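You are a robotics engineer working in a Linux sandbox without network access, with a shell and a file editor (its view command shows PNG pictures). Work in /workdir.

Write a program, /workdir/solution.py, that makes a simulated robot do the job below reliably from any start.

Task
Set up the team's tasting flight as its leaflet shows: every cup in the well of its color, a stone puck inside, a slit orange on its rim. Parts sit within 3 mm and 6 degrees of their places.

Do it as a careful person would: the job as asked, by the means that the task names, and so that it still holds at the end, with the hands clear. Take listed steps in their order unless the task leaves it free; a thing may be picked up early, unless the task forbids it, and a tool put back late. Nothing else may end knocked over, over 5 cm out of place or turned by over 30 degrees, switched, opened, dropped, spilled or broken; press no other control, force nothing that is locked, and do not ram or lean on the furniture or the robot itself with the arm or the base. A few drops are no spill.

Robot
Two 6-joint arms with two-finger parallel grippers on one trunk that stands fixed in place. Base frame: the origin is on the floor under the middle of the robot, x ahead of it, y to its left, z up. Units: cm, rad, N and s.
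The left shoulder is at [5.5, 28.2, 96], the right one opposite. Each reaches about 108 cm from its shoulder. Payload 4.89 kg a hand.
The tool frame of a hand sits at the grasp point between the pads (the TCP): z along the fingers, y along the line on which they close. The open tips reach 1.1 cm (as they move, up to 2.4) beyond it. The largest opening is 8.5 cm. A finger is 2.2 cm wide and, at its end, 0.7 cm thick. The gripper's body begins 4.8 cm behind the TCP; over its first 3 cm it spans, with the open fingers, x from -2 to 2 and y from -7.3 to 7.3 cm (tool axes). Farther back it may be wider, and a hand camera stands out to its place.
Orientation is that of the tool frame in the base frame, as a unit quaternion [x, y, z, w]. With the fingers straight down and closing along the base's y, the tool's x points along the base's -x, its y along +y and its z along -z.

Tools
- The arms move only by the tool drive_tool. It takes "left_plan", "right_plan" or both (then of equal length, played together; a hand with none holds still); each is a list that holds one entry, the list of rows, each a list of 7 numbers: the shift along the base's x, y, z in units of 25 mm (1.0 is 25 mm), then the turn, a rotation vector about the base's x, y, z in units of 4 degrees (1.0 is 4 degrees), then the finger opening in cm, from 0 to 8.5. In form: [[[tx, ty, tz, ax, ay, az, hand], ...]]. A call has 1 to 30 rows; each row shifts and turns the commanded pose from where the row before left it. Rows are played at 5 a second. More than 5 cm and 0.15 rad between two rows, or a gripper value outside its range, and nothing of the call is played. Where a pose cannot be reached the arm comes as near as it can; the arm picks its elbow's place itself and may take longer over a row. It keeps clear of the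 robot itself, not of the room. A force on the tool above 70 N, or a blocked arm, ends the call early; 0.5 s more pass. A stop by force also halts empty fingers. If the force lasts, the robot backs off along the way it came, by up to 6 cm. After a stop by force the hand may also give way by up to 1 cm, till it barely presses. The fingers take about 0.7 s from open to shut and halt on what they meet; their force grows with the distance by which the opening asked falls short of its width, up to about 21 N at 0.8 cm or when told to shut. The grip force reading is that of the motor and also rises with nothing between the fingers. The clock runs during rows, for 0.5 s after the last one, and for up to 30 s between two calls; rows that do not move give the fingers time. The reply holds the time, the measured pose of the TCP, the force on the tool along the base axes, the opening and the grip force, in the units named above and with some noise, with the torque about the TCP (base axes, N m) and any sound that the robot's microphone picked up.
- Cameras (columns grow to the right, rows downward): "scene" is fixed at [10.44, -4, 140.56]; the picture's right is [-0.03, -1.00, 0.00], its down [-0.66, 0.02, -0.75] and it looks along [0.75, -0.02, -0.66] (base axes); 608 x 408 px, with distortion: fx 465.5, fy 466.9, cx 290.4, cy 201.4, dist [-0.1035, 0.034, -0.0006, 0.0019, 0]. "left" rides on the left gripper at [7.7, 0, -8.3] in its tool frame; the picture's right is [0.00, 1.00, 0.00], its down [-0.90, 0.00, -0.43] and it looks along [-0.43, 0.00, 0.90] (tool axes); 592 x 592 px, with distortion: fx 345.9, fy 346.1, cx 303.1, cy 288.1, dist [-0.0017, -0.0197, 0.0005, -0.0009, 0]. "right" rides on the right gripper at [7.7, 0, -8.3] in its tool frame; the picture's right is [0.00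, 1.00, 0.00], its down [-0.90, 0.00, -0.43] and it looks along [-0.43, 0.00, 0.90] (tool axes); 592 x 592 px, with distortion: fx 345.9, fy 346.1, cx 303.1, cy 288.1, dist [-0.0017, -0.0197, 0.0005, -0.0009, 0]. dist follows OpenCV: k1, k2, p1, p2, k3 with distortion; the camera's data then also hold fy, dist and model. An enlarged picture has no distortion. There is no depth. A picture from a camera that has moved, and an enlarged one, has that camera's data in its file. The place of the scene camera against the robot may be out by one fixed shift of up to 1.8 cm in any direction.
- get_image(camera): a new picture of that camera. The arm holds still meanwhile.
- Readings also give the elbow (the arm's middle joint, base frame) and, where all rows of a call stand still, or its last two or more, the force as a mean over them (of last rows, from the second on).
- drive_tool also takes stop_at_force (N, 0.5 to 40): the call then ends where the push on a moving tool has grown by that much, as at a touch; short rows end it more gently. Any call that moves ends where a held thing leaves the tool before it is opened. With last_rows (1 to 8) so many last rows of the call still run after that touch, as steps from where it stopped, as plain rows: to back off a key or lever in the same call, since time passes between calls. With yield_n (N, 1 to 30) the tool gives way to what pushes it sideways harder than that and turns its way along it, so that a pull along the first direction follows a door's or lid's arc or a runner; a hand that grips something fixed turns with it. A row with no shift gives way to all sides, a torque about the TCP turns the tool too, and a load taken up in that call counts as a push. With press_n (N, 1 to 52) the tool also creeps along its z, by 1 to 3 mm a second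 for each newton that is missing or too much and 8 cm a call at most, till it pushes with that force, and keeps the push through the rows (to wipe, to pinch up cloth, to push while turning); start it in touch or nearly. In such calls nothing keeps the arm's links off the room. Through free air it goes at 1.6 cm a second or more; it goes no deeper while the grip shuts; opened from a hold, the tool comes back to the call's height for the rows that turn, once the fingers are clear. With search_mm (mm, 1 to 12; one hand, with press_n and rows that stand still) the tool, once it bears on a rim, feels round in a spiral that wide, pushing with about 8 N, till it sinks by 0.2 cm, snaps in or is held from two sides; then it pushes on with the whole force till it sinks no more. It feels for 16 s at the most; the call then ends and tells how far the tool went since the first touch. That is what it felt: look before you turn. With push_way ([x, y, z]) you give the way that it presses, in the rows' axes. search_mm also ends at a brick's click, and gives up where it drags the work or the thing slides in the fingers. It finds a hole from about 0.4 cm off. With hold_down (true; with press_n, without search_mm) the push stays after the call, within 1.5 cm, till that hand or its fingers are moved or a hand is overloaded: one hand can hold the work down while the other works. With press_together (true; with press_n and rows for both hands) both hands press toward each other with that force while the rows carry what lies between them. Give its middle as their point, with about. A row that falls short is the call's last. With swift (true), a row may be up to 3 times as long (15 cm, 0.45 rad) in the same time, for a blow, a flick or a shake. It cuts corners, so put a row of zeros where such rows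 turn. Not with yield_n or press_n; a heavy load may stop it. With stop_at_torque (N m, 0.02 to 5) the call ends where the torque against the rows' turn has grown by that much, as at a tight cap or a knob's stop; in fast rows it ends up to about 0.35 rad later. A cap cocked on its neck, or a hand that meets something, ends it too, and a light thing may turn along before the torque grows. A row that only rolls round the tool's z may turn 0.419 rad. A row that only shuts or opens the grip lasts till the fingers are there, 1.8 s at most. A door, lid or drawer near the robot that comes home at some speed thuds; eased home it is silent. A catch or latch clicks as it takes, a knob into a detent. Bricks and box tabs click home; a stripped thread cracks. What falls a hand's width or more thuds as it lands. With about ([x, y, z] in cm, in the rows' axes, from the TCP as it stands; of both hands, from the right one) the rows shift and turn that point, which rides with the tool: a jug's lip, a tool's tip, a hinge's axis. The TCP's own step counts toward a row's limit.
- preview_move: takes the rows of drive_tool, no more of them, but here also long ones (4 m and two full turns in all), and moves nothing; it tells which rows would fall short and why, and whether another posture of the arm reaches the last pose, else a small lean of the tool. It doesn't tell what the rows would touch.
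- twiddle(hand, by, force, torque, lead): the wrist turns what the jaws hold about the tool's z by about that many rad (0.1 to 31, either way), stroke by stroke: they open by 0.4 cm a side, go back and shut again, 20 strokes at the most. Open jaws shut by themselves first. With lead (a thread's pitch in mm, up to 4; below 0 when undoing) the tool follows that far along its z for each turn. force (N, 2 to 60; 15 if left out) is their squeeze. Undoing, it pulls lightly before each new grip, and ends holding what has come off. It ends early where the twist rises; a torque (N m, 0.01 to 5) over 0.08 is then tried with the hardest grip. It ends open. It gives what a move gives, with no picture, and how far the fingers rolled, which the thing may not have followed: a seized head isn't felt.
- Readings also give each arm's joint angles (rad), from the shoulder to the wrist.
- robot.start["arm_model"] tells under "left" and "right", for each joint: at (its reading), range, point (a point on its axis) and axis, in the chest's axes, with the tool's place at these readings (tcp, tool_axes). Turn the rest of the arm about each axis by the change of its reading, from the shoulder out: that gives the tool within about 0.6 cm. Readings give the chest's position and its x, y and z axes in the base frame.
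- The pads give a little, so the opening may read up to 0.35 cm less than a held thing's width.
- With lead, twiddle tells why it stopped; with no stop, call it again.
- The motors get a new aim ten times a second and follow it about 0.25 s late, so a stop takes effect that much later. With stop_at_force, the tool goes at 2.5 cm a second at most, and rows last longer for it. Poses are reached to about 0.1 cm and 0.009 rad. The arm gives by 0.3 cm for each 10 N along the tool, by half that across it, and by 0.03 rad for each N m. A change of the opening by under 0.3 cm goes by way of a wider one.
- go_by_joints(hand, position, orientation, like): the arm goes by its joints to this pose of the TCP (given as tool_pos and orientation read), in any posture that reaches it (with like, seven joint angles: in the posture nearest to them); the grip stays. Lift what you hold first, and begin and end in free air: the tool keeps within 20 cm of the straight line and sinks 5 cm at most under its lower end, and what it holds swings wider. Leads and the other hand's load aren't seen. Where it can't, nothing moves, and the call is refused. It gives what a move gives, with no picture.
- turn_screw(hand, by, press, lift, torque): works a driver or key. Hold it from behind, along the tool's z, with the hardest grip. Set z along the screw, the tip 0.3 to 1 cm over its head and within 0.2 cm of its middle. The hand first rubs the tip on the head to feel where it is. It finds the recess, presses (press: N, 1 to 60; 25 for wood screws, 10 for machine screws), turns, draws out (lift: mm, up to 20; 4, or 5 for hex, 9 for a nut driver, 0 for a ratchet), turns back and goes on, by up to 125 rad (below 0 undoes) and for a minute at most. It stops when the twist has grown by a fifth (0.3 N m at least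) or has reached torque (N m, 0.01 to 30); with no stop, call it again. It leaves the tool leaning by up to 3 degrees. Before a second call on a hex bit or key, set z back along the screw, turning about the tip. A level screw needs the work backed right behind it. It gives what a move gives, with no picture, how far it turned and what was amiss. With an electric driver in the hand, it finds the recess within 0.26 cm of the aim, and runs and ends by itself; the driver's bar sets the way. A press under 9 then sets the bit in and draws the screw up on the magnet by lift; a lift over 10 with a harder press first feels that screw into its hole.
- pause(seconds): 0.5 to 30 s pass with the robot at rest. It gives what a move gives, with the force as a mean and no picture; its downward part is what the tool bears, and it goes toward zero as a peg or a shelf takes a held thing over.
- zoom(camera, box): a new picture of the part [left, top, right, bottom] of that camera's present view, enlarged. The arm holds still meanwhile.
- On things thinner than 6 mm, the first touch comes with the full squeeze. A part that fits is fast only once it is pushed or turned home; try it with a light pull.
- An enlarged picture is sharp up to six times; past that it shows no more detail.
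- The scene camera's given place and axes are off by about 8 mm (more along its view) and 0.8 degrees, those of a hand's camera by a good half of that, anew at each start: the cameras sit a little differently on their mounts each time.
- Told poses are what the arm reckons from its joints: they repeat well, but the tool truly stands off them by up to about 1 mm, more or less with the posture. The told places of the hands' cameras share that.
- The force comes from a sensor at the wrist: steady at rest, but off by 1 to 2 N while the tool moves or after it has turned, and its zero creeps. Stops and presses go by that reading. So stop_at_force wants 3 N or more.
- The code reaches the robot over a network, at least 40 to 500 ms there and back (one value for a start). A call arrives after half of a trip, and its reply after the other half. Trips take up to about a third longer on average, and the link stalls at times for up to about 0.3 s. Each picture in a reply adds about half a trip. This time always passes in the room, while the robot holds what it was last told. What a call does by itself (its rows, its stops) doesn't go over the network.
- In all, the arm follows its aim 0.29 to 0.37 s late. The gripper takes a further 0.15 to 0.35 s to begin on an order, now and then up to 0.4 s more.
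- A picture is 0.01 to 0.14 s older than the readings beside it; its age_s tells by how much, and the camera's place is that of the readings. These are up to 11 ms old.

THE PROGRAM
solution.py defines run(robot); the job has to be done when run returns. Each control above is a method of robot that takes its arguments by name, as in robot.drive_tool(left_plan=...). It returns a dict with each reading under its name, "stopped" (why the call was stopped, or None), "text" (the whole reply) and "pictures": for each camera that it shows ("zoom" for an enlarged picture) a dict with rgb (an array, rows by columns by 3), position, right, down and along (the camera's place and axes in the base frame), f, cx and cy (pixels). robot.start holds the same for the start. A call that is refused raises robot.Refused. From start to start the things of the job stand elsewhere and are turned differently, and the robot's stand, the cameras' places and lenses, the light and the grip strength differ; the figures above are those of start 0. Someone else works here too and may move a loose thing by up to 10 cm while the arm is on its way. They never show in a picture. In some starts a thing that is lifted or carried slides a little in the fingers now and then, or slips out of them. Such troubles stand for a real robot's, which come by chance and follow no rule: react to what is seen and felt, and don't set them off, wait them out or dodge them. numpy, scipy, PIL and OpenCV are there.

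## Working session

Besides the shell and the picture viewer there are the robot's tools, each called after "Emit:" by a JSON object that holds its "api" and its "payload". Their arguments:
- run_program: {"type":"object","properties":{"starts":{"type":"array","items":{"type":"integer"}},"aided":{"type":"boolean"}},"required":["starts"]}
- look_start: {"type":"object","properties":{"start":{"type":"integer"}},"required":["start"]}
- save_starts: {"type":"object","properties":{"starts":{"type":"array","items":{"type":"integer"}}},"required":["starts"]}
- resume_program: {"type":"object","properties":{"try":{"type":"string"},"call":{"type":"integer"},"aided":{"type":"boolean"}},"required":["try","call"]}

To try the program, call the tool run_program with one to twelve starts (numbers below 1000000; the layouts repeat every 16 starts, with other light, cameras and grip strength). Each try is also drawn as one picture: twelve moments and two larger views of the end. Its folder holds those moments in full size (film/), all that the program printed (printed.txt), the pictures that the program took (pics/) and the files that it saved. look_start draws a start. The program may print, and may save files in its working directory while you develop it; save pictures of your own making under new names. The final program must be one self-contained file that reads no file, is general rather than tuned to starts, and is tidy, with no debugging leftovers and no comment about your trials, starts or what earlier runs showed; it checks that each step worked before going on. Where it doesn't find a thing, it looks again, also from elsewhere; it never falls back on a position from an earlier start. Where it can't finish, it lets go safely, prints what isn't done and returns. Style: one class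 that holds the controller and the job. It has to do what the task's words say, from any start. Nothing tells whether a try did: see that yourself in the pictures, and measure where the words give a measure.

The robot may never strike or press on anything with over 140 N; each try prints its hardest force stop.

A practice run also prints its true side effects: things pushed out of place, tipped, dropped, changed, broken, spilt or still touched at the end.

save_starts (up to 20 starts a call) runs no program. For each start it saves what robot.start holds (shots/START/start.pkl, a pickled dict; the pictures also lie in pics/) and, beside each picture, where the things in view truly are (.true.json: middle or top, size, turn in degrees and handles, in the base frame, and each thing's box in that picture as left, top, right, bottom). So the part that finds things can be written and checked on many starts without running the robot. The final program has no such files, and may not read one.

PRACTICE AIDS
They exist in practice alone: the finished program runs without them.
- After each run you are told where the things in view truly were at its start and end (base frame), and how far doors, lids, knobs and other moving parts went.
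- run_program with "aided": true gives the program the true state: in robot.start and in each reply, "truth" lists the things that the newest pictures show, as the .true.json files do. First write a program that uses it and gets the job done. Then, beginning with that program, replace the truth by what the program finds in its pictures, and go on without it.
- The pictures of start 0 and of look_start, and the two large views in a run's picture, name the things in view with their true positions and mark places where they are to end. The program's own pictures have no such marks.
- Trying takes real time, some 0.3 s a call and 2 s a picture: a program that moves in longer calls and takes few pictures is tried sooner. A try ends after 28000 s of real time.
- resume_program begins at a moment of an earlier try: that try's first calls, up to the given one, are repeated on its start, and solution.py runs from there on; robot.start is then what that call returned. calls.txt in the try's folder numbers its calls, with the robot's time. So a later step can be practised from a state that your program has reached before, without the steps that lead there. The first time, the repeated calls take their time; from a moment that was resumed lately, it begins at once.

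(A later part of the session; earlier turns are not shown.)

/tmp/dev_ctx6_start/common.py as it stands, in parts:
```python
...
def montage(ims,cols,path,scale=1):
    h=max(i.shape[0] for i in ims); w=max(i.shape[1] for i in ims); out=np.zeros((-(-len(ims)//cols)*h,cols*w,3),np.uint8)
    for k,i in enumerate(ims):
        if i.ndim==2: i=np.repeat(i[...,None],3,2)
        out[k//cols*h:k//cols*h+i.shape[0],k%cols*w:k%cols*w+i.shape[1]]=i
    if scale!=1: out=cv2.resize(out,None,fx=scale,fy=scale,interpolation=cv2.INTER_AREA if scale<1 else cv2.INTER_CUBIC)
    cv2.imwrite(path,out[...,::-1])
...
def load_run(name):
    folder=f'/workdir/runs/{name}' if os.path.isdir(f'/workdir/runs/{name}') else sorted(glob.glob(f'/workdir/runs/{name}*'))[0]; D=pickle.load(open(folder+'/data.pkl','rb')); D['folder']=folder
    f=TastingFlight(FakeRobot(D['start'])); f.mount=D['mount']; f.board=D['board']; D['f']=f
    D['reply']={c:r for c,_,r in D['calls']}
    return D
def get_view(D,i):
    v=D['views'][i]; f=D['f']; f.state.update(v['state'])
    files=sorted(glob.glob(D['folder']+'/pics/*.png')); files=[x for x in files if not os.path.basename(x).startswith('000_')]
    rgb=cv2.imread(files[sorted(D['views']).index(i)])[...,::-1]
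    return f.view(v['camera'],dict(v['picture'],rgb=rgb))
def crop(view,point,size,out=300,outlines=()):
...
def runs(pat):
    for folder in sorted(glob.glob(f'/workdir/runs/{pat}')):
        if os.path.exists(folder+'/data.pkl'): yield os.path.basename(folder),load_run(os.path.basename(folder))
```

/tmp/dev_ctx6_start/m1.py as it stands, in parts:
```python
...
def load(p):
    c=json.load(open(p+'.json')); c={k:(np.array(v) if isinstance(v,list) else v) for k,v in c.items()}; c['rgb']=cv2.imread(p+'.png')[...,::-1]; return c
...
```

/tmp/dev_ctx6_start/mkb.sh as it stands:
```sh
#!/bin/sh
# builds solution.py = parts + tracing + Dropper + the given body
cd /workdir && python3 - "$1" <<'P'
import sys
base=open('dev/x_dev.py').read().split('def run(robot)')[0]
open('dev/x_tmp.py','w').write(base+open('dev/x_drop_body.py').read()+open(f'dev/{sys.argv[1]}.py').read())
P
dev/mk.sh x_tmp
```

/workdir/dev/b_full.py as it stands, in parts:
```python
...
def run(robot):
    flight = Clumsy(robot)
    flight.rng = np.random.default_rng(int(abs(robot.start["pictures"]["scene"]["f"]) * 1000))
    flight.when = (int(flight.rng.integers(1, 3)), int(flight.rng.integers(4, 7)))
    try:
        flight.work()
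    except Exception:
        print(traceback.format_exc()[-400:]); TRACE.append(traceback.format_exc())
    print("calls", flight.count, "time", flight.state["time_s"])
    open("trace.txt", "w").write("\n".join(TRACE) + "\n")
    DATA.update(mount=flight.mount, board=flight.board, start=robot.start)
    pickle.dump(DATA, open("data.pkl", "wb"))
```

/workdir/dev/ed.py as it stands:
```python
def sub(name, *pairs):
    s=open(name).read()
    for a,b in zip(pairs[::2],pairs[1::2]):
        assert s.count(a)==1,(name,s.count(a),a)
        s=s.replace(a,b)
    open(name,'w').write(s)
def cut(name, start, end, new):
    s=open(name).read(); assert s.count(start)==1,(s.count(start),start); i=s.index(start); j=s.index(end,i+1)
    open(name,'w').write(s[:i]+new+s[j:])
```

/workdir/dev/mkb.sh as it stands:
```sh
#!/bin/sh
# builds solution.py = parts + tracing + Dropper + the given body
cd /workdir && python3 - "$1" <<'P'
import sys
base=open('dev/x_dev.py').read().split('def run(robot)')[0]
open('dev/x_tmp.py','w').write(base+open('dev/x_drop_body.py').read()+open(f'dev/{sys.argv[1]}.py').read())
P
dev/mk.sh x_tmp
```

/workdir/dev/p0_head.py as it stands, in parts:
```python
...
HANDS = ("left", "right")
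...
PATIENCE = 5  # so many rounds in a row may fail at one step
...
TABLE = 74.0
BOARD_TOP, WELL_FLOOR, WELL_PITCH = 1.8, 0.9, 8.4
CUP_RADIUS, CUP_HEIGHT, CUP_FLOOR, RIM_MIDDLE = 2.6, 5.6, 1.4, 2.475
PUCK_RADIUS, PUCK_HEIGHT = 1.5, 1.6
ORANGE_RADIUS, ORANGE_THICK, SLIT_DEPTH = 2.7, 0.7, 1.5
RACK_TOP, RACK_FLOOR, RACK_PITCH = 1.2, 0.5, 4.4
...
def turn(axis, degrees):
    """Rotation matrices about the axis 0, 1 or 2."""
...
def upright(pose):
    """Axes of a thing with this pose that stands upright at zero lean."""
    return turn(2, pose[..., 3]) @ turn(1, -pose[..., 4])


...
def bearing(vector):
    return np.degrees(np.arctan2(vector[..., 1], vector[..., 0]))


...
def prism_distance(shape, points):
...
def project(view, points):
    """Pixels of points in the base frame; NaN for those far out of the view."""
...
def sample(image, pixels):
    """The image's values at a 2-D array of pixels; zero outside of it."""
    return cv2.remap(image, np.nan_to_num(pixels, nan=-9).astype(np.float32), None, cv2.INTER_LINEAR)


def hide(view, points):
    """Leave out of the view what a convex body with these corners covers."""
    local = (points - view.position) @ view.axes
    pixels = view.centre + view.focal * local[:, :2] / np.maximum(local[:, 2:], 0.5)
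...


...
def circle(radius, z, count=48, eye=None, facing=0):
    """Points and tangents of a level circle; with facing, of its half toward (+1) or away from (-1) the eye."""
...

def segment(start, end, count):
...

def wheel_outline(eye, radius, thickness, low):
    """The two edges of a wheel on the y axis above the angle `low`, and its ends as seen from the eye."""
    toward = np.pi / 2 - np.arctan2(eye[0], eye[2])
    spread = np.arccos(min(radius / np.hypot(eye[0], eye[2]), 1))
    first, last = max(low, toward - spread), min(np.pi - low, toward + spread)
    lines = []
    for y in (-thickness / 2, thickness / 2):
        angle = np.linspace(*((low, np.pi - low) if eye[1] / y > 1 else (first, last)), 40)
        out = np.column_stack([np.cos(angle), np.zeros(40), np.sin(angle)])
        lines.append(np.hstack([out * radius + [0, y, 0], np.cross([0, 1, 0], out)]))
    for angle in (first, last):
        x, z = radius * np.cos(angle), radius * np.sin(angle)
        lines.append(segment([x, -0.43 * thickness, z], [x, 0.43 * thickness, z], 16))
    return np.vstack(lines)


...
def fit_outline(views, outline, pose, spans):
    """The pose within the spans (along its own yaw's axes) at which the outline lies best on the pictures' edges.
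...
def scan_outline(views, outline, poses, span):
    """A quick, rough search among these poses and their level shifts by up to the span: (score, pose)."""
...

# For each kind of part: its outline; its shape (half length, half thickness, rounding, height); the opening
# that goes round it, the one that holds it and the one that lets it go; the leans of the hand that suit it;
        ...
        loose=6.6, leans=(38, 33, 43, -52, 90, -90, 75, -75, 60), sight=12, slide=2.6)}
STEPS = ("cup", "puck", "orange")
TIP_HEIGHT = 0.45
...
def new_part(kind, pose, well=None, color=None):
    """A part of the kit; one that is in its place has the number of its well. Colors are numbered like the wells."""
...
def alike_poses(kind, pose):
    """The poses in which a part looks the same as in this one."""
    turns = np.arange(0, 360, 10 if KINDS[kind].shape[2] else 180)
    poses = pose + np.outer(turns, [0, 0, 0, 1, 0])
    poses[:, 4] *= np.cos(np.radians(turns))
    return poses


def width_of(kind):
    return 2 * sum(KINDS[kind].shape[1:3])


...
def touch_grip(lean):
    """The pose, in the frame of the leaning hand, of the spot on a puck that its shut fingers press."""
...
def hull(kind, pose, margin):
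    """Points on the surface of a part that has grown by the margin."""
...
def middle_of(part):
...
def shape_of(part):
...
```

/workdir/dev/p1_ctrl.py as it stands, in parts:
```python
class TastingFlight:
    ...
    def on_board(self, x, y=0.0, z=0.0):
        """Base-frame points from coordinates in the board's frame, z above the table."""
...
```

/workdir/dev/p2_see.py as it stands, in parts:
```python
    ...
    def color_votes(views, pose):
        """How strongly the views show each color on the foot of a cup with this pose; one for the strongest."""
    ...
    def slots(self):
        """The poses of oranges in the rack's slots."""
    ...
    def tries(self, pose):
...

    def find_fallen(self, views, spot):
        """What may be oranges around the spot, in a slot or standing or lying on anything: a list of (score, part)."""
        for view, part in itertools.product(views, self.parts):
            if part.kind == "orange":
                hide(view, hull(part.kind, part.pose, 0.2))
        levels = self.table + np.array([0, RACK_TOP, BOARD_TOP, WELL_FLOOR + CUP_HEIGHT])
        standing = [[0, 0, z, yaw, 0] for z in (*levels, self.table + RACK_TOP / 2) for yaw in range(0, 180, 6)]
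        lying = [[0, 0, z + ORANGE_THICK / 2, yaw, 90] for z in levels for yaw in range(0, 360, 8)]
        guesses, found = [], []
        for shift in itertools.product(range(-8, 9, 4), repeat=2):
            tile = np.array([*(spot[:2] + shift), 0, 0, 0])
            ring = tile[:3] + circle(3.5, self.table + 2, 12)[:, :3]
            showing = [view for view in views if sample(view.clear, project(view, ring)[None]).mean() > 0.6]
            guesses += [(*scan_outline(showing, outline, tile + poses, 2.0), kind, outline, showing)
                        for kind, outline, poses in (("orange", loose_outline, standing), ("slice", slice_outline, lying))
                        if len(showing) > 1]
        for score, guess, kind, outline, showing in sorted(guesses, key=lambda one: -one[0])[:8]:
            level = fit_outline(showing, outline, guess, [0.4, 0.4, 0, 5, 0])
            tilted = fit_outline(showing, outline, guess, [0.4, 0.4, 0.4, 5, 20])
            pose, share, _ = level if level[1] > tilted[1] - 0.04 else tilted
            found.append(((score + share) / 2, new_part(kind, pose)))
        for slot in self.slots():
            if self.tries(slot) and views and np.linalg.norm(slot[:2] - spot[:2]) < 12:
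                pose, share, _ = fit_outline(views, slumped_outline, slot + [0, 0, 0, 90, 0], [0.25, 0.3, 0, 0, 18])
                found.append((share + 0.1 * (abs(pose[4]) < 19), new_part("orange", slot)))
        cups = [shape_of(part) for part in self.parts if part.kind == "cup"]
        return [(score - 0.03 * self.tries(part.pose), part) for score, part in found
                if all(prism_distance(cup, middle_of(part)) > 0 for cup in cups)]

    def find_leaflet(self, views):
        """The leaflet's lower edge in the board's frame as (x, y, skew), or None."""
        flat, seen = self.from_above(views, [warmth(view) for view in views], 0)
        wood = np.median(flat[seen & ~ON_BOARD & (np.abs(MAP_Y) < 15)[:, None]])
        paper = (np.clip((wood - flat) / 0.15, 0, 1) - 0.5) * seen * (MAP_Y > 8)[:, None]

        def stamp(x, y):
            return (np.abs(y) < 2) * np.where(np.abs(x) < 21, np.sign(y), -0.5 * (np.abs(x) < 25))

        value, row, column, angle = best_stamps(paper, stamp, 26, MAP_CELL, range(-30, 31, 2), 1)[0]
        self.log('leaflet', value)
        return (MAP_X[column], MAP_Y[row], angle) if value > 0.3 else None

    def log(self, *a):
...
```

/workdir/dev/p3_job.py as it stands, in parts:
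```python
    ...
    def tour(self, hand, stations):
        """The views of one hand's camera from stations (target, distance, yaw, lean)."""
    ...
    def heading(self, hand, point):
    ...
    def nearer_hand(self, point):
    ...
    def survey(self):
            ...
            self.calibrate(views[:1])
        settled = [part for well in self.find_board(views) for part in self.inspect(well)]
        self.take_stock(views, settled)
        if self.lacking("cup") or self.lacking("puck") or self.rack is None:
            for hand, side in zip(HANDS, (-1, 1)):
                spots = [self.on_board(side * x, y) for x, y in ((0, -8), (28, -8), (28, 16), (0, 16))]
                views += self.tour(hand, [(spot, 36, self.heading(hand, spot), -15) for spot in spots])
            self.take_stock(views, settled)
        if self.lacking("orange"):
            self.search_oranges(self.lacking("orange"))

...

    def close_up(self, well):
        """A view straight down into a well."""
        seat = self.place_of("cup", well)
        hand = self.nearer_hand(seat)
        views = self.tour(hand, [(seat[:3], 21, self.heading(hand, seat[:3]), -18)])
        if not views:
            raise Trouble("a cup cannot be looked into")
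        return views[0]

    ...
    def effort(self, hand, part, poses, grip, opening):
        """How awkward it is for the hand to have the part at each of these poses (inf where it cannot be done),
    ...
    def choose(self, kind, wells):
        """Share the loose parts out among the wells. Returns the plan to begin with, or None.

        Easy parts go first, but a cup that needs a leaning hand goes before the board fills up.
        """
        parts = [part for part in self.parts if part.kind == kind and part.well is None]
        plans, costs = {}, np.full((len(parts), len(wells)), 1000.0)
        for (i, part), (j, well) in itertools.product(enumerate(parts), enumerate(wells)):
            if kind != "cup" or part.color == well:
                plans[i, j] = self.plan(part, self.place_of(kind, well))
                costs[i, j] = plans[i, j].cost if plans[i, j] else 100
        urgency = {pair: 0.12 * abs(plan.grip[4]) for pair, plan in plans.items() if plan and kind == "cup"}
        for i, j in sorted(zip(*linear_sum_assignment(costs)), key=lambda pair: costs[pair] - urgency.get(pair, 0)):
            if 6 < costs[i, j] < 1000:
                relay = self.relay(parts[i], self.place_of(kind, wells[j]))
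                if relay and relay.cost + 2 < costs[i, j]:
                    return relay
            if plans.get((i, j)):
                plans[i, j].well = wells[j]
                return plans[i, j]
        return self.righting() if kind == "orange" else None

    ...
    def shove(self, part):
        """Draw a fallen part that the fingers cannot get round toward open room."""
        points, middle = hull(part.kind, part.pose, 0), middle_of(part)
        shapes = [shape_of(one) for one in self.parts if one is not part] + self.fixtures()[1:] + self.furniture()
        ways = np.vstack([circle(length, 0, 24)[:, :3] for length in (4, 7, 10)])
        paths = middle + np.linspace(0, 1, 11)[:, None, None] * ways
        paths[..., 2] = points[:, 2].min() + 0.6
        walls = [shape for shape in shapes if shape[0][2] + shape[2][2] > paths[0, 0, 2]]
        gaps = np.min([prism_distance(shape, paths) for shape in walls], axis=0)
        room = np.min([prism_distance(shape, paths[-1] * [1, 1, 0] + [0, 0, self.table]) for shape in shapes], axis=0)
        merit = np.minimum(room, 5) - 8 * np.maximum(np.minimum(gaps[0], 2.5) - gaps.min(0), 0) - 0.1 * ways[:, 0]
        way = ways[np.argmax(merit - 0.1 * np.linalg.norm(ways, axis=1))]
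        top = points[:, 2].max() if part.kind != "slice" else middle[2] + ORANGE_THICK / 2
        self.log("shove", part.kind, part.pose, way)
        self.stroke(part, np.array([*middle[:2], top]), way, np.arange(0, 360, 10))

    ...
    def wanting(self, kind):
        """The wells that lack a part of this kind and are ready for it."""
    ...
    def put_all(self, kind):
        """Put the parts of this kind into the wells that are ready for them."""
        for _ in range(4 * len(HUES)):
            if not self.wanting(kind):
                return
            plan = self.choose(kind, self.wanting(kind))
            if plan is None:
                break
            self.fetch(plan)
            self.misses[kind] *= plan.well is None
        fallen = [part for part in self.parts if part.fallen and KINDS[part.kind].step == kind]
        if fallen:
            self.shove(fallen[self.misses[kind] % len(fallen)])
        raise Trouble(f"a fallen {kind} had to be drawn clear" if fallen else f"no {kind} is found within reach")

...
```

View /tmp/cups.png

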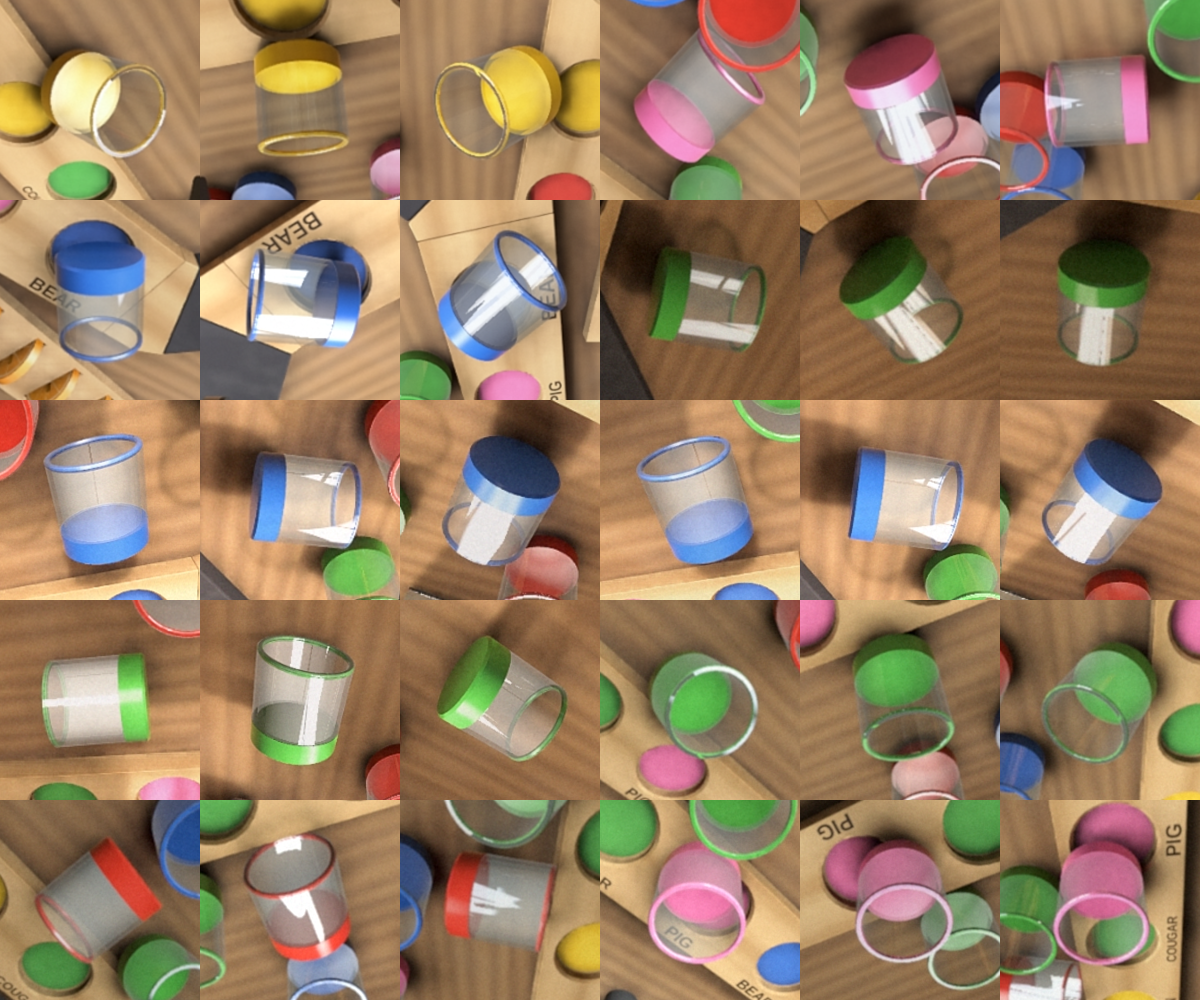

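View /tmp/pucks.png

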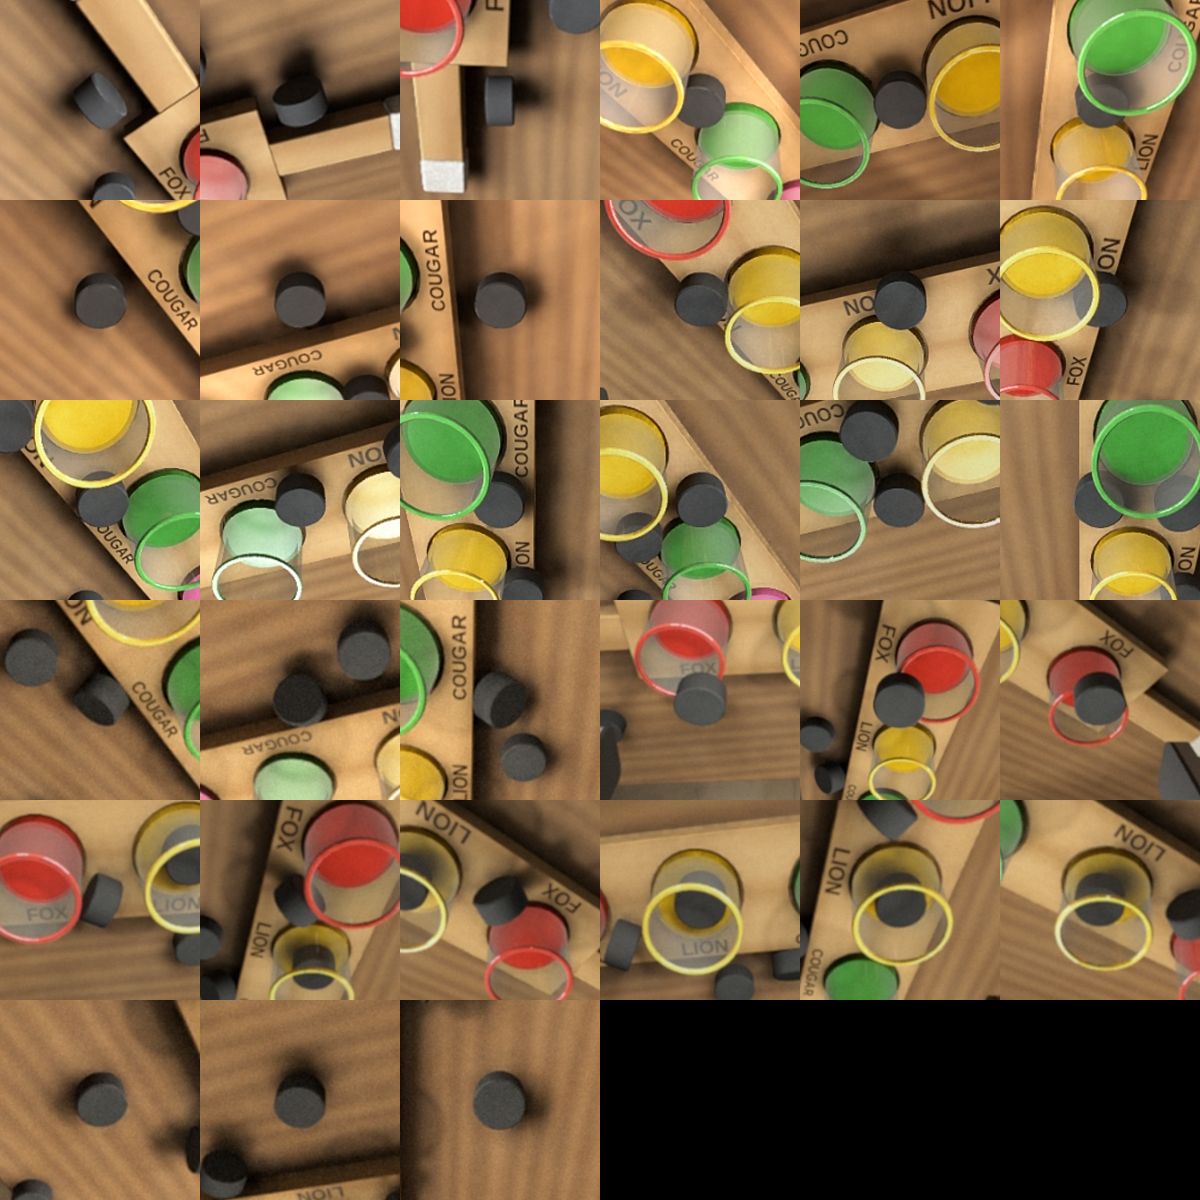

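```bash
cd /workdir; cp -r dev /tmp/dev_ctx7_start; cd dev; python3 - <<'E'
from ed import *
sub('p0_head.py','''def wheel_outline(eye, radius, thickness, low):''','''def drum_outline(eye, radius=PUCK_RADIUS - 0.02, height=PUCK_HEIGHT - 0.03):
    """A puck, or another solid drum on the z axis, from any side."""
    spread = np.degrees(np.arccos(min(radius / np.hypot(*eye[:2]), 1)))
    sides = radius * turn(2, bearing(eye) + np.array([-spread, spread]))[:, :, 0]
    return np.vstack([circle(radius, 0, 48, eye, eye[2] > 0), circle(radius, height, 48, eye, eye[2] < height)]
                     + [segment(side, side + [0, 0, height], 8) for side in sides])


def tumbled_outline(eye):
    """A cup from any side."""
    return np.vstack([drum_outline(eye, CUP_RADIUS, CUP_FLOOR), circle(2.57, CUP_HEIGHT - 0.1, 64)])


def wheel_outline(eye, radius, thickness, low):''',
'''def width_of(kind):''','''def resting_poses(kind):
    """The poses over the origin in which a dropped part may come to rest, on the table or on anything of the kit."""
    levels = TABLE + np.array([0, RACK_TOP / 2, RACK_TOP, BOARD_TOP, WELL_FLOOR + CUP_HEIGHT])
    _, _, radius, height = KINDS[kind].shape
    if kind == "orange":
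        poses = [(0, yaw, 0) for yaw in range(0, 180, 6)]
    elif kind == "slice":
        poses = [(ORANGE_THICK / 2, yaw, 90) for yaw in range(0, 360, 8)]
    else:
        poses = [(radius * sine + height * max(-cosine, 0), yaw, lean) for lean in range(0, 106, 15)
                 for cosine, sine in [turn(2, lean)[:2, 0]]
                 for yaw in np.linspace(0, 360, 1 + int(12 * radius * sine), endpoint=False)]
    return np.array([[0, 0, level + z, yaw, lean] for level in levels for z, yaw, lean in poses])


def width_of(kind):''',
'''    turns = np.arange(0, 360, 10 if KINDS[kind].shape[2] else 180)
''','''    turns = np.arange(0, 360, 10 if KINDS[kind].shape[2] else 180)
    turns = turns[np.abs(pose[4] * np.sin(np.radians(turns))) < 8]
''')
cut('p0_head.py','# For each kind of part: its outline;','STEPS = (','''# For each kind of part: its step; its outline, standing and dropped; its shape (half length, half thickness, rounding,
# height); the opening that goes round it, the one that holds it and the one that lets it go; the leans of the hand
# that suit it; the angle from the tool's z at which the camera is to see it and its place; how far it can slide down
# the pads. Oranges are soft and are held gently. A slice is an orange that lies on a face; it is pinched by its ends.
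KINDS = {
    "cup": SimpleNamespace(
        step="cup", outline=cup_outline, dropped=tumbled_outline, shape=(0, 0, CUP_RADIUS, CUP_HEIGHT),
        wide=8.5, tight=4.0, loose=6.9, leans=(0, 10, -10, 20, -20, -30, -38, -45, -52, 30, 38), sight=12, slide=3.2),
    "puck": SimpleNamespace(
        step="puck", outline=puck_outline, dropped=drum_outline, shape=(0, 0, PUCK_RADIUS, PUCK_HEIGHT),
        wide=5.4, tight=1.8, loose=4.2, leans=(0, 8, -8, 16, -16, 24, -24, -32), sight=12, slide=1.1),
    "orange": SimpleNamespace(
        step="orange", outline=orange_outline, dropped=loose_outline,
        shape=(ORANGE_RADIUS, ORANGE_THICK / 2, 0, ORANGE_RADIUS),
        wide=2.8, tight=0.35, loose=2.4, leans=(0, 6, -6, 12, -12, 18, -18, 24, -24), sight=4, slide=1.1),
    "slice": SimpleNamespace(
        step="orange", outline=slice_outline, dropped=slice_outline,
        shape=(ORANGE_THICK / 2, ORANGE_RADIUS, 0, ORANGE_RADIUS),
        wide=6.6, tight=5.05, loose=6.6, leans=(38, 33, 43, -52, 90, -90, 75, -75, 60), sight=12, slide=2.6)}
''')
cut('p2_see.py','    def find_fallen(self','    def find_leaflet(','''    def find_fallen(self, step, views, spot):
        """What may be parts of this step around the spot, standing or lying on anything: a list of (score, part)."""
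        for view, part in itertools.product(views, self.parts):
            if part.kind == step:
                hide(view, hull(part.kind, part.pose, 0.2))
        guesses, found = [], []
        for shift, (name, kind) in itertools.product(itertools.product(range(-8, 9, 4), repeat=2), KINDS.items()):
            tile = np.array([*(spot[:2] + shift), 0, 0, 0])
            ring = tile[:3] + circle(3.5, self.table + 2, 12)[:, :3]
            showing = [view for view in views if sample(view.clear, project(view, ring)[None]).mean() > 0.6]
            if kind.step == step and len(showing) > 1:
                guesses.append((*scan_outline(showing, kind.dropped, tile + resting_poses(name), 2.0), name, showing))
        for score, guess, name, showing in sorted(guesses, key=lambda one: -one[0])[:8]:
            level = fit_outline(showing, KINDS[name].dropped, guess, [0.4, 0.4, 0, 5, 0])
            tilted = fit_outline(showing, KINDS[name].dropped, guess, [0.4, 0.4, 0.4, 5, 20])
            pose, share, _ = level if level[1] > tilted[1] - 0.04 else tilted
            found.append(((score + share) / 2, new_part(name, pose)))
        for slot in self.slots():
            if step == "orange" and self.tries(slot) and views and np.linalg.norm(slot[:2] - spot[:2]) < 12:
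                pose, share, _ = fit_outline(views, slumped_outline, slot + [0, 0, 0, 90, 0], [0.25, 0.3, 0, 0, 18])
                found.append((share + 0.1 * (abs(pose[4]) < 19), new_part("orange", slot)))
        known = [shape_of(part) for part in self.parts if part.kind in ("cup", "puck")]
        return [(score - 0.03 * self.tries(part.pose), part) for score, part in found
                if all(prism_distance(shape, middle_of(part)) > 0 for shape in known)]

''')
E
cat > t71.py <<'E'
from common import *
import time
from multiprocessing import Pool
jobs=[(name,k) for name,D in runs('028_*') for k in range(len(D.get('cases',[])))]
def work(j):
    name,k=j; D=load_run(name); c=D['cases'][k]; f=D['f']; t=c['truth']; kind='cup' if 'cup' in t['name'] else 'puck'
    for a,b in pickle.loads(c['snap']).items(): setattr(f,a,b)
    f.parts=[p for p in f.parts if p.kind!='slice']
    V=[get_view(D,i) for i in c['close']]; t0=time.time()
    found=sorted(f.find_fallen(kind,V,c['spot']),key=lambda x:-x[0])
    T=[np.array(a['centre']) for i in c['close'] for a in D['truth'].get(i,[]) if kind in a['name']]
    out=[]
    for s,p in found:
        m=middle_of(p); d=np.linalg.norm(m-t['centre']); dd=min(np.linalg.norm(m-x) for x in T)
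        out.append(f"{s:.2f}"+(f"*[{d:.2f} l{p.pose[4]:.0f}]" if d<1 else "(other)" if dd<0.6 else f"({dd:.1f})"))
    best=found[0][1]
    ims=[crop(v,t['centre'],12,200,[(KINDS[kind].dropped,best.pose)]) for v in V]
    return f"{name[4:]} {kind} tilt {t['tilt']} z {t['centre'][2]} {time.time()-t0:.0f}s "+' '.join(out[:6]), ims
if __name__=='__main__':
    R=Pool(2).map(work,jobs,1)
    for r in R: print(r[0])
    pickle.dump(R,open('/tmp/t71.pkl','wb'))
E
OMP_NUM_THREADS=1 timeout 570 python3 t71.py
```

```text
start122 puck tilt 90 z 75.5 20s 0.93(other) 0.75*[0.04 l90] 0.67*[0.11 l91] 0.61(other) 0.53(7.3) 0.51(4.9)
start123 cup tilt 35 z 77.7 37s 0.84*[0.07 l36] 0.84*[0.07 l35] 0.83*[0.07 l35] 0.74*[0.07 l35] 0.58(10.6) 0.53(10.9)
start123 cup tilt 90 z 76.6 39s 0.94(other) 0.81(other) 0.79*[0.14 l90] 0.76(other) 0.74*[0.13 l90] 0.61(other)
start123 cup tilt 75 z 78.1 40s 0.91(other) 0.78(other) 0.76*[0.27 l75] 0.73(other) 0.73(other) 0.61*[0.27 l105]
start124 puck tilt 0 z 76.6 20s 0.72*[0.00 l0] 0.67*[0.01 l4] 0.53(5.6) 0.51(5.9) 0.48(1.4) 0.45(4.9)
start124 puck tilt 180 z 74.8 21s 0.96*[0.02 l0] 0.74(other) 0.56(other) 0.54(4.4) 0.54(5.8) 0.53(4.5)
start125 puck tilt 0 z 76.6 21s 0.79*[0.10 l2] 0.57*[0.11 l15] 0.51*[0.16 l104] 0.46*[0.86 l70] 0.45(8.0) 0.45(6.7)
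start125 puck tilt 0 z 76.6 20s 0.88(other) 0.80*[0.06 l0] 0.73(other) 0.68*[0.10 l10] 0.59(9.2) 0.54(3.4)
start125 puck tilt 180 z 76.6 21s 0.82*[0.05 l0] 0.72(other) 0.71(other) 0.70(other) 0.50(7.0)
start126 cup tilt 90 z 76.6 44s 0.80*[0.16 l90] 0.70(10.3) 0.63*[0.09 l90] 0.54(7.9) 0.54(9.7) 0.52(4.1)
start127 cup tilt 90 z 76.6 42s 0.83*[0.14 l90] 0.63*[0.06 l90] 0.62(4.1) 0.60(12.5) 0.60(12.5) 0.59(10.1)
start127 cup tilt 90 z 76.6 45s 0.83*[0.14 l90] 0.66*[0.07 l90] 0.60(10.3) 0.55(other) 0.49(1.4) 0.43(4.5)
start127 cup tilt 90 z 76.6 48s 0.94(other) 0.80*[0.05 l90] 0.79(other) 0.63*[0.04 l90] 0.60(4.2) 0.60(other)
start128 cup tilt 23 z 77.5 39s 0.85*[0.16 l23] 0.78*[0.11 l23] 0.57(8.1) 0.57(7.9) 0.57(7.9) 0.55(8.1)
start128 cup tilt 77 z 77.1 40s 0.88(other) 0.86(other) 0.74*[0.19 l75] 0.68(other) 0.64*[0.24 l75] 0.59(8.6)
start128 cup tilt 0 z 78.6 47s 0.90*[0.07 l0] 0.87(other) 0.80*[0.08 l-0] 0.71*[0.28 l5] 0.69(other) 0.61(10.6)
start131 puck tilt 41 z 75.5 23s 0.75*[0.15 l45] 0.71*[0.05 l44] 0.58(5.5) 0.51(3.9) 0.51(3.7) 0.50(5.4)
start131 puck tilt 0 z 81.3 25s 0.87*[0.07 l0] 0.55(4.8) 0.49(7.4) 0.48(4.8) 0.48(4.3)
start131 puck tilt 90 z 77.3 25s 0.73*[0.03 l90] 0.63(other) 0.59(3.8) 0.52(4.3)
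start131 puck tilt 180 z 77.1 25s 0.81(other) 0.72(other) 0.65(other) 0.62(other)
start131 puck tilt 180 z 74.8 25s 0.93*[0.07 l0] 0.81(other) 0.77(other) 0.76(other) 0.74(other) 0.52(4.1)
```

```bash
cd /workdir/dev; cat > t72.py <<'E'
from common import *
D=load_run('028_start126'); c=D['cases'][0]; f=D['f']
for a,b in pickle.loads(c['snap']).items(): setattr(f,a,b)
print([(p.kind,p.pose) for p in f.parts])
V=[get_view(D,i) for i in c['close']]
found=sorted(f.find_fallen('cup',V,c['spot']),key=lambda x:-x[0])
ims=[]
for s,p in found[:2]:
    print(s,p.pose)
    ims+=[crop(v,middle_of(p),14,300,[(tumbled_outline,p.pose)]) for v in V]
montage(ims,3,'/tmp/a.png')
E
python3 t72.py
```

```text
[('cup', array([91.98, -3.21, 74.  ,  0.  ,  0.  ])), ('cup', array([79.44, 10.77, 74.  ,  0.  ,  0.  ])), ('cup', array([88.95,  5.5 , 74.  ,  0.  ,  0.  ])), ('cup', array([76.39, 19.49, 74.  ,  0.  ,  0.  ])), ('puck', array([ 66.24, -14.19,  74.  ,   0.  ,   0.  ])), ('puck', array([48.33,  2.94, 74.  ,  0.  ,  0.  ])), ('puck', array([62.32, -3.18, 74.  ,  0.  ,  0.  ])), ('puck', array([48.  , 15.48, 74.  ,  0.  ,  0.  ])), ('puck', array([40.88,  9.43, 74.  ,  0.  ,  0.  ])), ('orange', array([ 92.25, -37.04,  74.5 ,  44.49,   0.  ])), ('orange', array([ 89.16, -33.9 ,  74.5 ,  44.49,   0.  ])), ('orange', array([ 86.08, -30.76,  74.5 ,  44.49,   0.  ])), ('orange', array([ 83.  , -27.62,  74.5 ,  44.49,   0.  ])), ('orange', array([ 79.92, -24.48,  74.5 ,  44.49,   0.  ]))]
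0.7953360870149401 [ 97.23 -16.73  76.6  233.91  90.  ]
0.7038306314815846 [ 89.81 -18.61  74.21  78.62  14.38]
```

View /tmp/a.png

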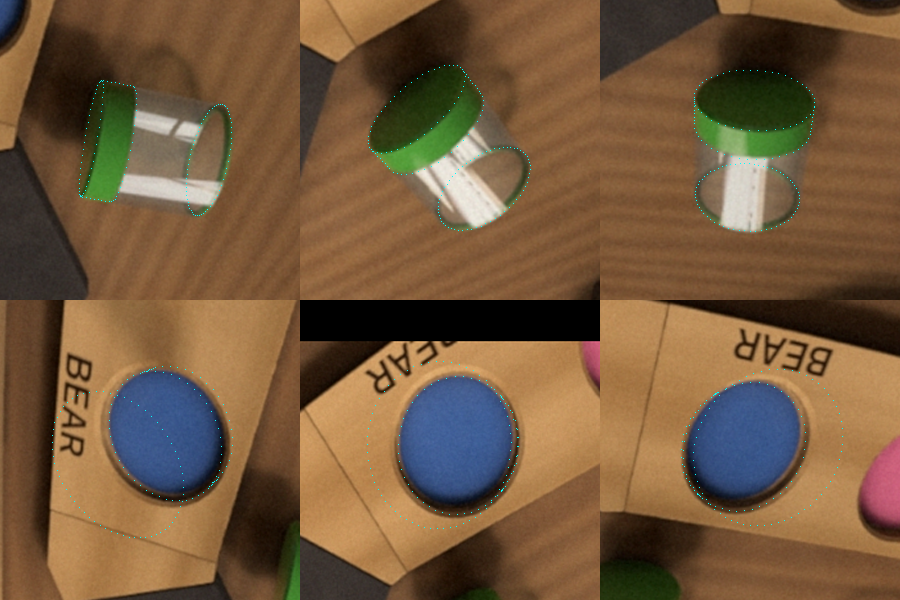

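```bash
cd /workdir/dev; python3 - <<'E'
from ed import *
sub('p0_head.py','circle(2.57, CUP_HEIGHT - 0.1, 64)])','circle(2.57, CUP_HEIGHT - 0.1, 112)])')
sub('p2_see.py','''            found.append(((score + share) / 2, new_part(name, pose)))
''','''            votes = self.color_votes(showing, pose)
            votes[[part.color for part in self.parts if part.kind == "cup"]] = 0
            if name != "cup" or votes.max() > 0.35:
                found.append(((score + share) / 2, new_part(name, pose, color=votes.argmax() if name == "cup" else None)))
''')
cut('p3_job.py','''        if self.lacking("orange"):
            self.search_oranges''','''    def close_up(''','''        for step in STEPS:
            if self.lacking(step) and self.misses[step] < PATIENCE:
                self.search_fallen(step, self.lacking(step))

    def lacking(self, kind):
        return max(5 - sum(part.kind == kind for part in self.parts), 0)

    def search_fallen(self, step, count):
        """Look from close by for fallen parts: first where something went wrong, then all over the work place."""
        spots = [self.on_board(x, y) for x, y in itertools.product((27, 9, -9, -27), (-12, 6))]
        spots.sort(key=lambda spot: min((np.linalg.norm(spot - place) for place in self.mishaps), default=0))
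        found = []
        for spot in self.mishaps[:2] + spots:
            hand = self.nearer_hand(spot)
            stations = [(spot + [0, 0, 2], 24, self.heading(hand, spot) + roll, 12) for roll in (-110, 0, 110)]
            ranked = sorted(found + self.find_fallen(step, self.tour(hand, stations), spot), key=lambda one: -one[0])
            found = [(score, part) for k, (score, part) in enumerate(ranked) if score > 0.68 and all(
                np.linalg.norm(middle_of(part) - middle_of(better)) > 1.0 for _, better in ranked[:k])][:count]
            self.log("fallen", spot, [(round(float(score), 2), part.kind, part.pose) for score, part in ranked[:5]])
            if len(found) == count:
                break
        for _, part in found:
            part.fallen = True
            self.parts.append(part)

''')
sub('p3_job.py','''        Easy parts go first, but a cup that needs a leaning hand goes before the board fills up.
''','''        Fallen parts go first, then easy ones, but a cup that needs a leaning hand goes before the board fills up.
''','''        urgency = {pair: 0.12 * abs(plan.grip[4]) for pair, plan in plans.items() if plan and kind == "cup"}
''','''        urgency = {pair: 0.12 * abs(plan.grip[4]) * (kind == "cup") + 20 * plan.part.fallen
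                   for pair, plan in plans.items() if plan}
''','''        merit = np.minimum(room, 5) - 8 * np.maximum(np.minimum(gaps[0], 2.5) - gaps.min(0), 0) - 0.1 * ways[:, 0]
        way = ways[np.argmax(merit - 0.1 * np.linalg.norm(ways, axis=1))]
''','''        lengths = np.linalg.norm(ways, axis=1)
        unrolling = KINDS[part.kind].shape[2] * np.abs(ways @ upright(part.pose)[:, 2]) / lengths
        merit = np.minimum(room, 5) - 8 * np.maximum(np.minimum(gaps[0], 2.5) - gaps.min(0), 0) + 2 * unrolling
        way = ways[np.argmax(merit - 0.1 * (lengths + ways[:, 0]))]
''','''        fallen = [part for part in self.parts if part.fallen and KINDS[part.kind].step == kind]
''','''        fallen = [part for part in self.parts if part.fallen and KINDS[part.kind].step == kind
                  and (kind != "cup" or abs(part.pose[4]) > 60)]
''')
E
cat > t73.py <<'E'
from common import *
import time
from multiprocessing import Pool
jobs=[(name,k) for name,D in runs('028_*') for k in range(len(D.get('cases',[])))]
def work(j):
    name,k=j; D=load_run(name); c=D['cases'][k]; f=D['f']; t=c['truth']; kind='cup' if 'cup' in t['name'] else 'puck'
    for a,b in pickle.loads(c['snap']).items(): setattr(f,a,b)
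    f.parts=[p for p in f.parts if p.kind!='slice']
    V=[get_view(D,i) for i in c['close']]; t0=time.time()
    found=sorted(f.find_fallen(kind,V,c['spot']),key=lambda x:-x[0])
    T=[np.array(a['centre']) for i in c['close'] for a in D['truth'].get(i,[]) if kind in a['name']]
    out=[]; mine=None
    for s,p in found:
        m=middle_of(p); d=np.linalg.norm(m-t['centre']); dd=min(np.linalg.norm(m-x) for x in T)
        if d<1 and mine is None: mine=p
        out.append(f"{s:.2f}"+(f"*[{d:.2f} l{p.pose[4]:.0f} c{p.color}]" if d<1 else "(o)" if dd<0.6 else f"({dd:.1f})"))
    return f"{name[4:]} {t['name'][:6]} tilt {t['tilt']} z {t['centre'][2]} "+' '.join(out[:5]), mine, j
if __name__=='__main__':
    R=Pool(2).map(work,jobs,1)
    for r in R: print(r[0])
    pickle.dump(R,open('/tmp/t73.pkl','wb'))
E
OMP_NUM_THREADS=1 timeout 570 python3 t73.py
```

```text
start122 chilli tilt 90 z 75.5 0.93(o) 0.75*[0.04 l90 cNone] 0.67*[0.11 l91 cNone] 0.61(o) 0.53(7.3)
start123 yellow tilt 35 z 77.7 0.87*[0.07 l35 c1] 0.84*[0.06 l36 c1] 0.82*[0.08 l35 c1] 0.64*[0.16 l38 c1] 0.49(10.6)
start123 pink t tilt 90 z 76.6 0.94(o) 0.83(o) 0.78(o) 0.75*[0.15 l90 c3] 0.71*[0.15 l90 c3]
start123 blue t tilt 75 z 78.1 0.92(o) 0.78(o) 0.77*[0.27 l75 c4] 0.76(o) 0.76(o)
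start124 chilli tilt 0 z 76.6 0.72*[0.00 l0 cNone] 0.67*[0.01 l4 cNone] 0.53(5.6) 0.51(5.9) 0.48(1.4)
start124 chilli tilt 180 z 74.8 0.96*[0.02 l0 cNone] 0.74(o) 0.56(o) 0.54(4.4) 0.54(5.8)
start125 chilli tilt 0 z 76.6 0.79*[0.10 l2 cNone] 0.57*[0.11 l15 cNone] 0.51*[0.16 l104 cNone] 0.46*[0.86 l70 cNone] 0.45(8.0)
start125 chilli tilt 0 z 76.6 0.88(o) 0.80*[0.06 l0 cNone] 0.73(o) 0.68*[0.10 l10 cNone] 0.59(9.2)
start125 chilli tilt 180 z 76.6 0.82*[0.05 l0 cNone] 0.72(o) 0.71(o) 0.70(o) 0.50(7.0)
start126 green  tilt 90 z 76.6 0.76*[0.17 l90 c2] 0.67*[0.09 l90 c2] 0.63*[0.07 l89 c2]
start127 blue t tilt 90 z 76.6 0.81*[0.14 l90 c4] 0.61(1.3) 0.52(10.7) 0.51(10.1) 0.50(3.8)
start127 blue t tilt 90 z 76.6 0.84*[0.15 l88 c4] 0.68*[0.06 l90 c4] 0.54(o) 0.54(10.3) 0.52(1.4)
start127 green  tilt 90 z 76.6 0.95(o) 0.82*[0.11 l88 c2] 0.80(o) 0.66(o) 0.65*[0.06 l90 c2]
start128 green  tilt 23 z 77.5 0.84*[0.08 l24 c2] 0.79*[0.09 l23 c2] 0.56*[0.73 l36 c2] 0.54*[0.51 l35 c2] 0.49(8.1)
start128 red ta tilt 77 z 77.1 0.87(o) 0.87(o) 0.75*[0.19 l75 c0] 0.72(o) 0.66*[0.24 l76 c0]
start128 pink t tilt 0 z 78.6 0.90*[0.07 l0 c3] 0.89(o) 0.76*[0.35 l6 c3] 0.72(o) 0.69*[0.35 l5 c3]
start131 chilli tilt 41 z 75.5 0.75*[0.15 l45 cNone] 0.71*[0.05 l44 cNone] 0.58(5.5) 0.51(3.9) 0.51(3.7)
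start131 chilli tilt 0 z 81.3 0.87*[0.07 l0 cNone] 0.55(4.8) 0.49(7.4) 0.48(4.8) 0.48(4.3)
start131 chilli tilt 90 z 77.3 0.73*[0.03 l90 cNone] 0.63(o) 0.59(3.8) 0.52(4.3)
start131 chilli tilt 180 z 77.1 0.81(o) 0.72(o) 0.65(o) 0.62(o)
start131 chilli tilt 180 z 74.8 0.93*[0.07 l0 cNone] 0.81(o) 0.77(o) 0.76(o) 0.74(o)
```

```bash
cd /workdir/dev; cat > t74.py <<'E'
from common import *
import time
R=pickle.load(open('/tmp/t73.pkl','rb'))
for txt,p,(name,k) in R:
    if p is None: continue
    D=load_run(name); c=D['cases'][k]; f=D['f']
    for a,b in pickle.loads(c['snap']).items(): setattr(f,a,b)
    f.parts=[q for q in f.parts if q.kind!='slice' and (q.kind!=p.kind or q.well is not None)]+[p]; p.fallen=True
    f.state.update(D['start']); t0=time.time()
    plan=f.choose(p.kind,f.wanting(p.kind))
    if plan: s=f"{plan.hand} grip {-plan.grip[4]:.0f} handlean {plan.start[4]-plan.grip[4]:.0f} cost {plan.cost:.1f} well {plan.well}"
    else:
        def stroke(part,spot,way,yaws):
            global s
            poses=np.array([[*spot,y,0] for y in yaws],float)
            best=min((f.effort(h,part,poses,touch_grip(l),0.0)[0].min(),h,l) for l in KINDS['puck'].leans for h in HANDS)
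            s=f"shove {way@turn(2,f.board[2])} {best}"
        f.stroke=stroke; f.shove(p)
    print(txt[:32],'b',(middle_of(p)-f.on_board(0))@turn(2,f.board[2]),s,f'{time.time()-t0:.0f}s')
E
OMP_NUM_THREADS=1 timeout 570 python3 t74.py
```

```text
start122 chilli tilt 90 z 75.5 0 b [-24.06  -4.1    1.5 ] shove [-0. -7.  0.] (np.float64(0.0), 'left', 0) 1s
start123 yellow tilt 35 z 77.7 0 b [-8.1   5.77  3.67] right grip 20 handlean -15 cost 0.7 well 1 0s
start123 pink t tilt 90 z 76.6 0 b [ 5.08 12.64  2.6 ] shove [ 0. -4.  0.] (np.float64(0.0), 'right', 0) 1s
start123 blue t tilt 75 z 78.1 0 b [18.01 -0.75  3.84] right grip -52 handlean 23 cost 2.8 well 4 0s
start124 chilli tilt 0 z 76.6 0. b [-4.12  0.34  2.6 ] left grip -0 handlean 0 cost 2.1 well 0 1s
start124 chilli tilt 180 z 74.8  b [-2.11 -7.17  0.8 ] right grip -0 handlean 0 cost 0.2 well 1 0s
start125 chilli tilt 0 z 76.6 0. b [-10.36  -3.71   2.53] right grip 24 handlean 22 cost 2.6 well 1 1s
start125 chilli tilt 0 z 76.6 0. b [-3.45 -2.44  2.6 ] shove [-7.06 -7.08  0.  ] (np.float64(3.7124614935251703), 'left', 0) 3s
start125 chilli tilt 180 z 76.6  b [-3.48  2.27  2.6 ] left grip -0 handlean 0 cost 4.2 well 0 1s
start126 green  tilt 90 z 76.6 0 b [20.15  9.76  2.6 ] shove [-1.04  3.86  0.  ] (np.float64(0.48), 'right', -24) 1s
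start127 blue t tilt 90 z 76.6 0 b [15.46 10.32  2.6 ] shove [-0.  4.  0.] (np.float64(0.0), 'left', 0) 1s
start127 blue t tilt 90 z 76.6 0 b [16.5  10.29  2.7 ] shove [-0.  4.  0.] (np.float64(0.0), 'left', 0) 1s
start127 green  tilt 90 z 76.6 0 b [ 4.27 11.    2.69] left grip -45 handlean 43 cost 1.8 well 2 0s
start128 green  tilt 23 z 77.5 0 b [4.28 6.69 3.56] right grip -10 handlean 13 cost 0.7 well 2 0s
start128 red ta tilt 77 z 77.1 0 b [-3.29  6.83  3.24] left grip 30 handlean -45 cost 2.0 well 0 0s
start128 pink t tilt 0 z 78.6 0. b [6.22 1.06 4.6 ] right grip -0 handlean 0 cost 0.0 well 3 0s
start131 chilli tilt 41 z 75.5 0 b [-2.35 -5.95  1.63] left grip -16 handlean -60 cost 1.8 well 0 1s
start131 chilli tilt 0 z 81.3 0. b [-15.77  -2.09   7.3 ] left grip -0 handlean 0 cost 0.0 well 1 0s
start131 chilli tilt 90 z 77.3 0 b [-13.31  -2.08   3.3 ] shove [ 5.02 -8.65  0.  ] (np.float64(2.657408318201155), 'left', -8) 1s
start131 chilli tilt 180 z 74.8  b [ -8.82 -10.41   0.8 ] right grip -0 handlean 0 cost 0.0 well 0 0s
```

```bash
cd /workdir; python3 - <<'E'
import pickle,glob,sys
sys.path.insert(0,'dev')
from ed import *
fs=[int(abs(pickle.load(open(f'runs/027_start{n}/data.pkl','rb'))['start']['pictures']['scene']['f'])*1000) for n in (114,115,116,117,118,120)]
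print(fs)
sub('dev/b_full.py','''    flight.when = (int(flight.rng.integers(1, 3)), int(flight.rng.integers(4, 7)))
''',f'''    flight.when = (int(flight.rng.integers(1, 3)), int(flight.rng.integers(4, 7)))
    global KIND
    seed = int(abs(robot.start["pictures"]["scene"]["f"]) * 1000)
    KIND = "orange" if seed in {fs} else ("cup", "puck")[seed % 2]
''')
E
dev/mkb.sh b_full
```

```text
[382500, 365500, 514500, 367400, 429300, 426800]
1817 solution.py
```

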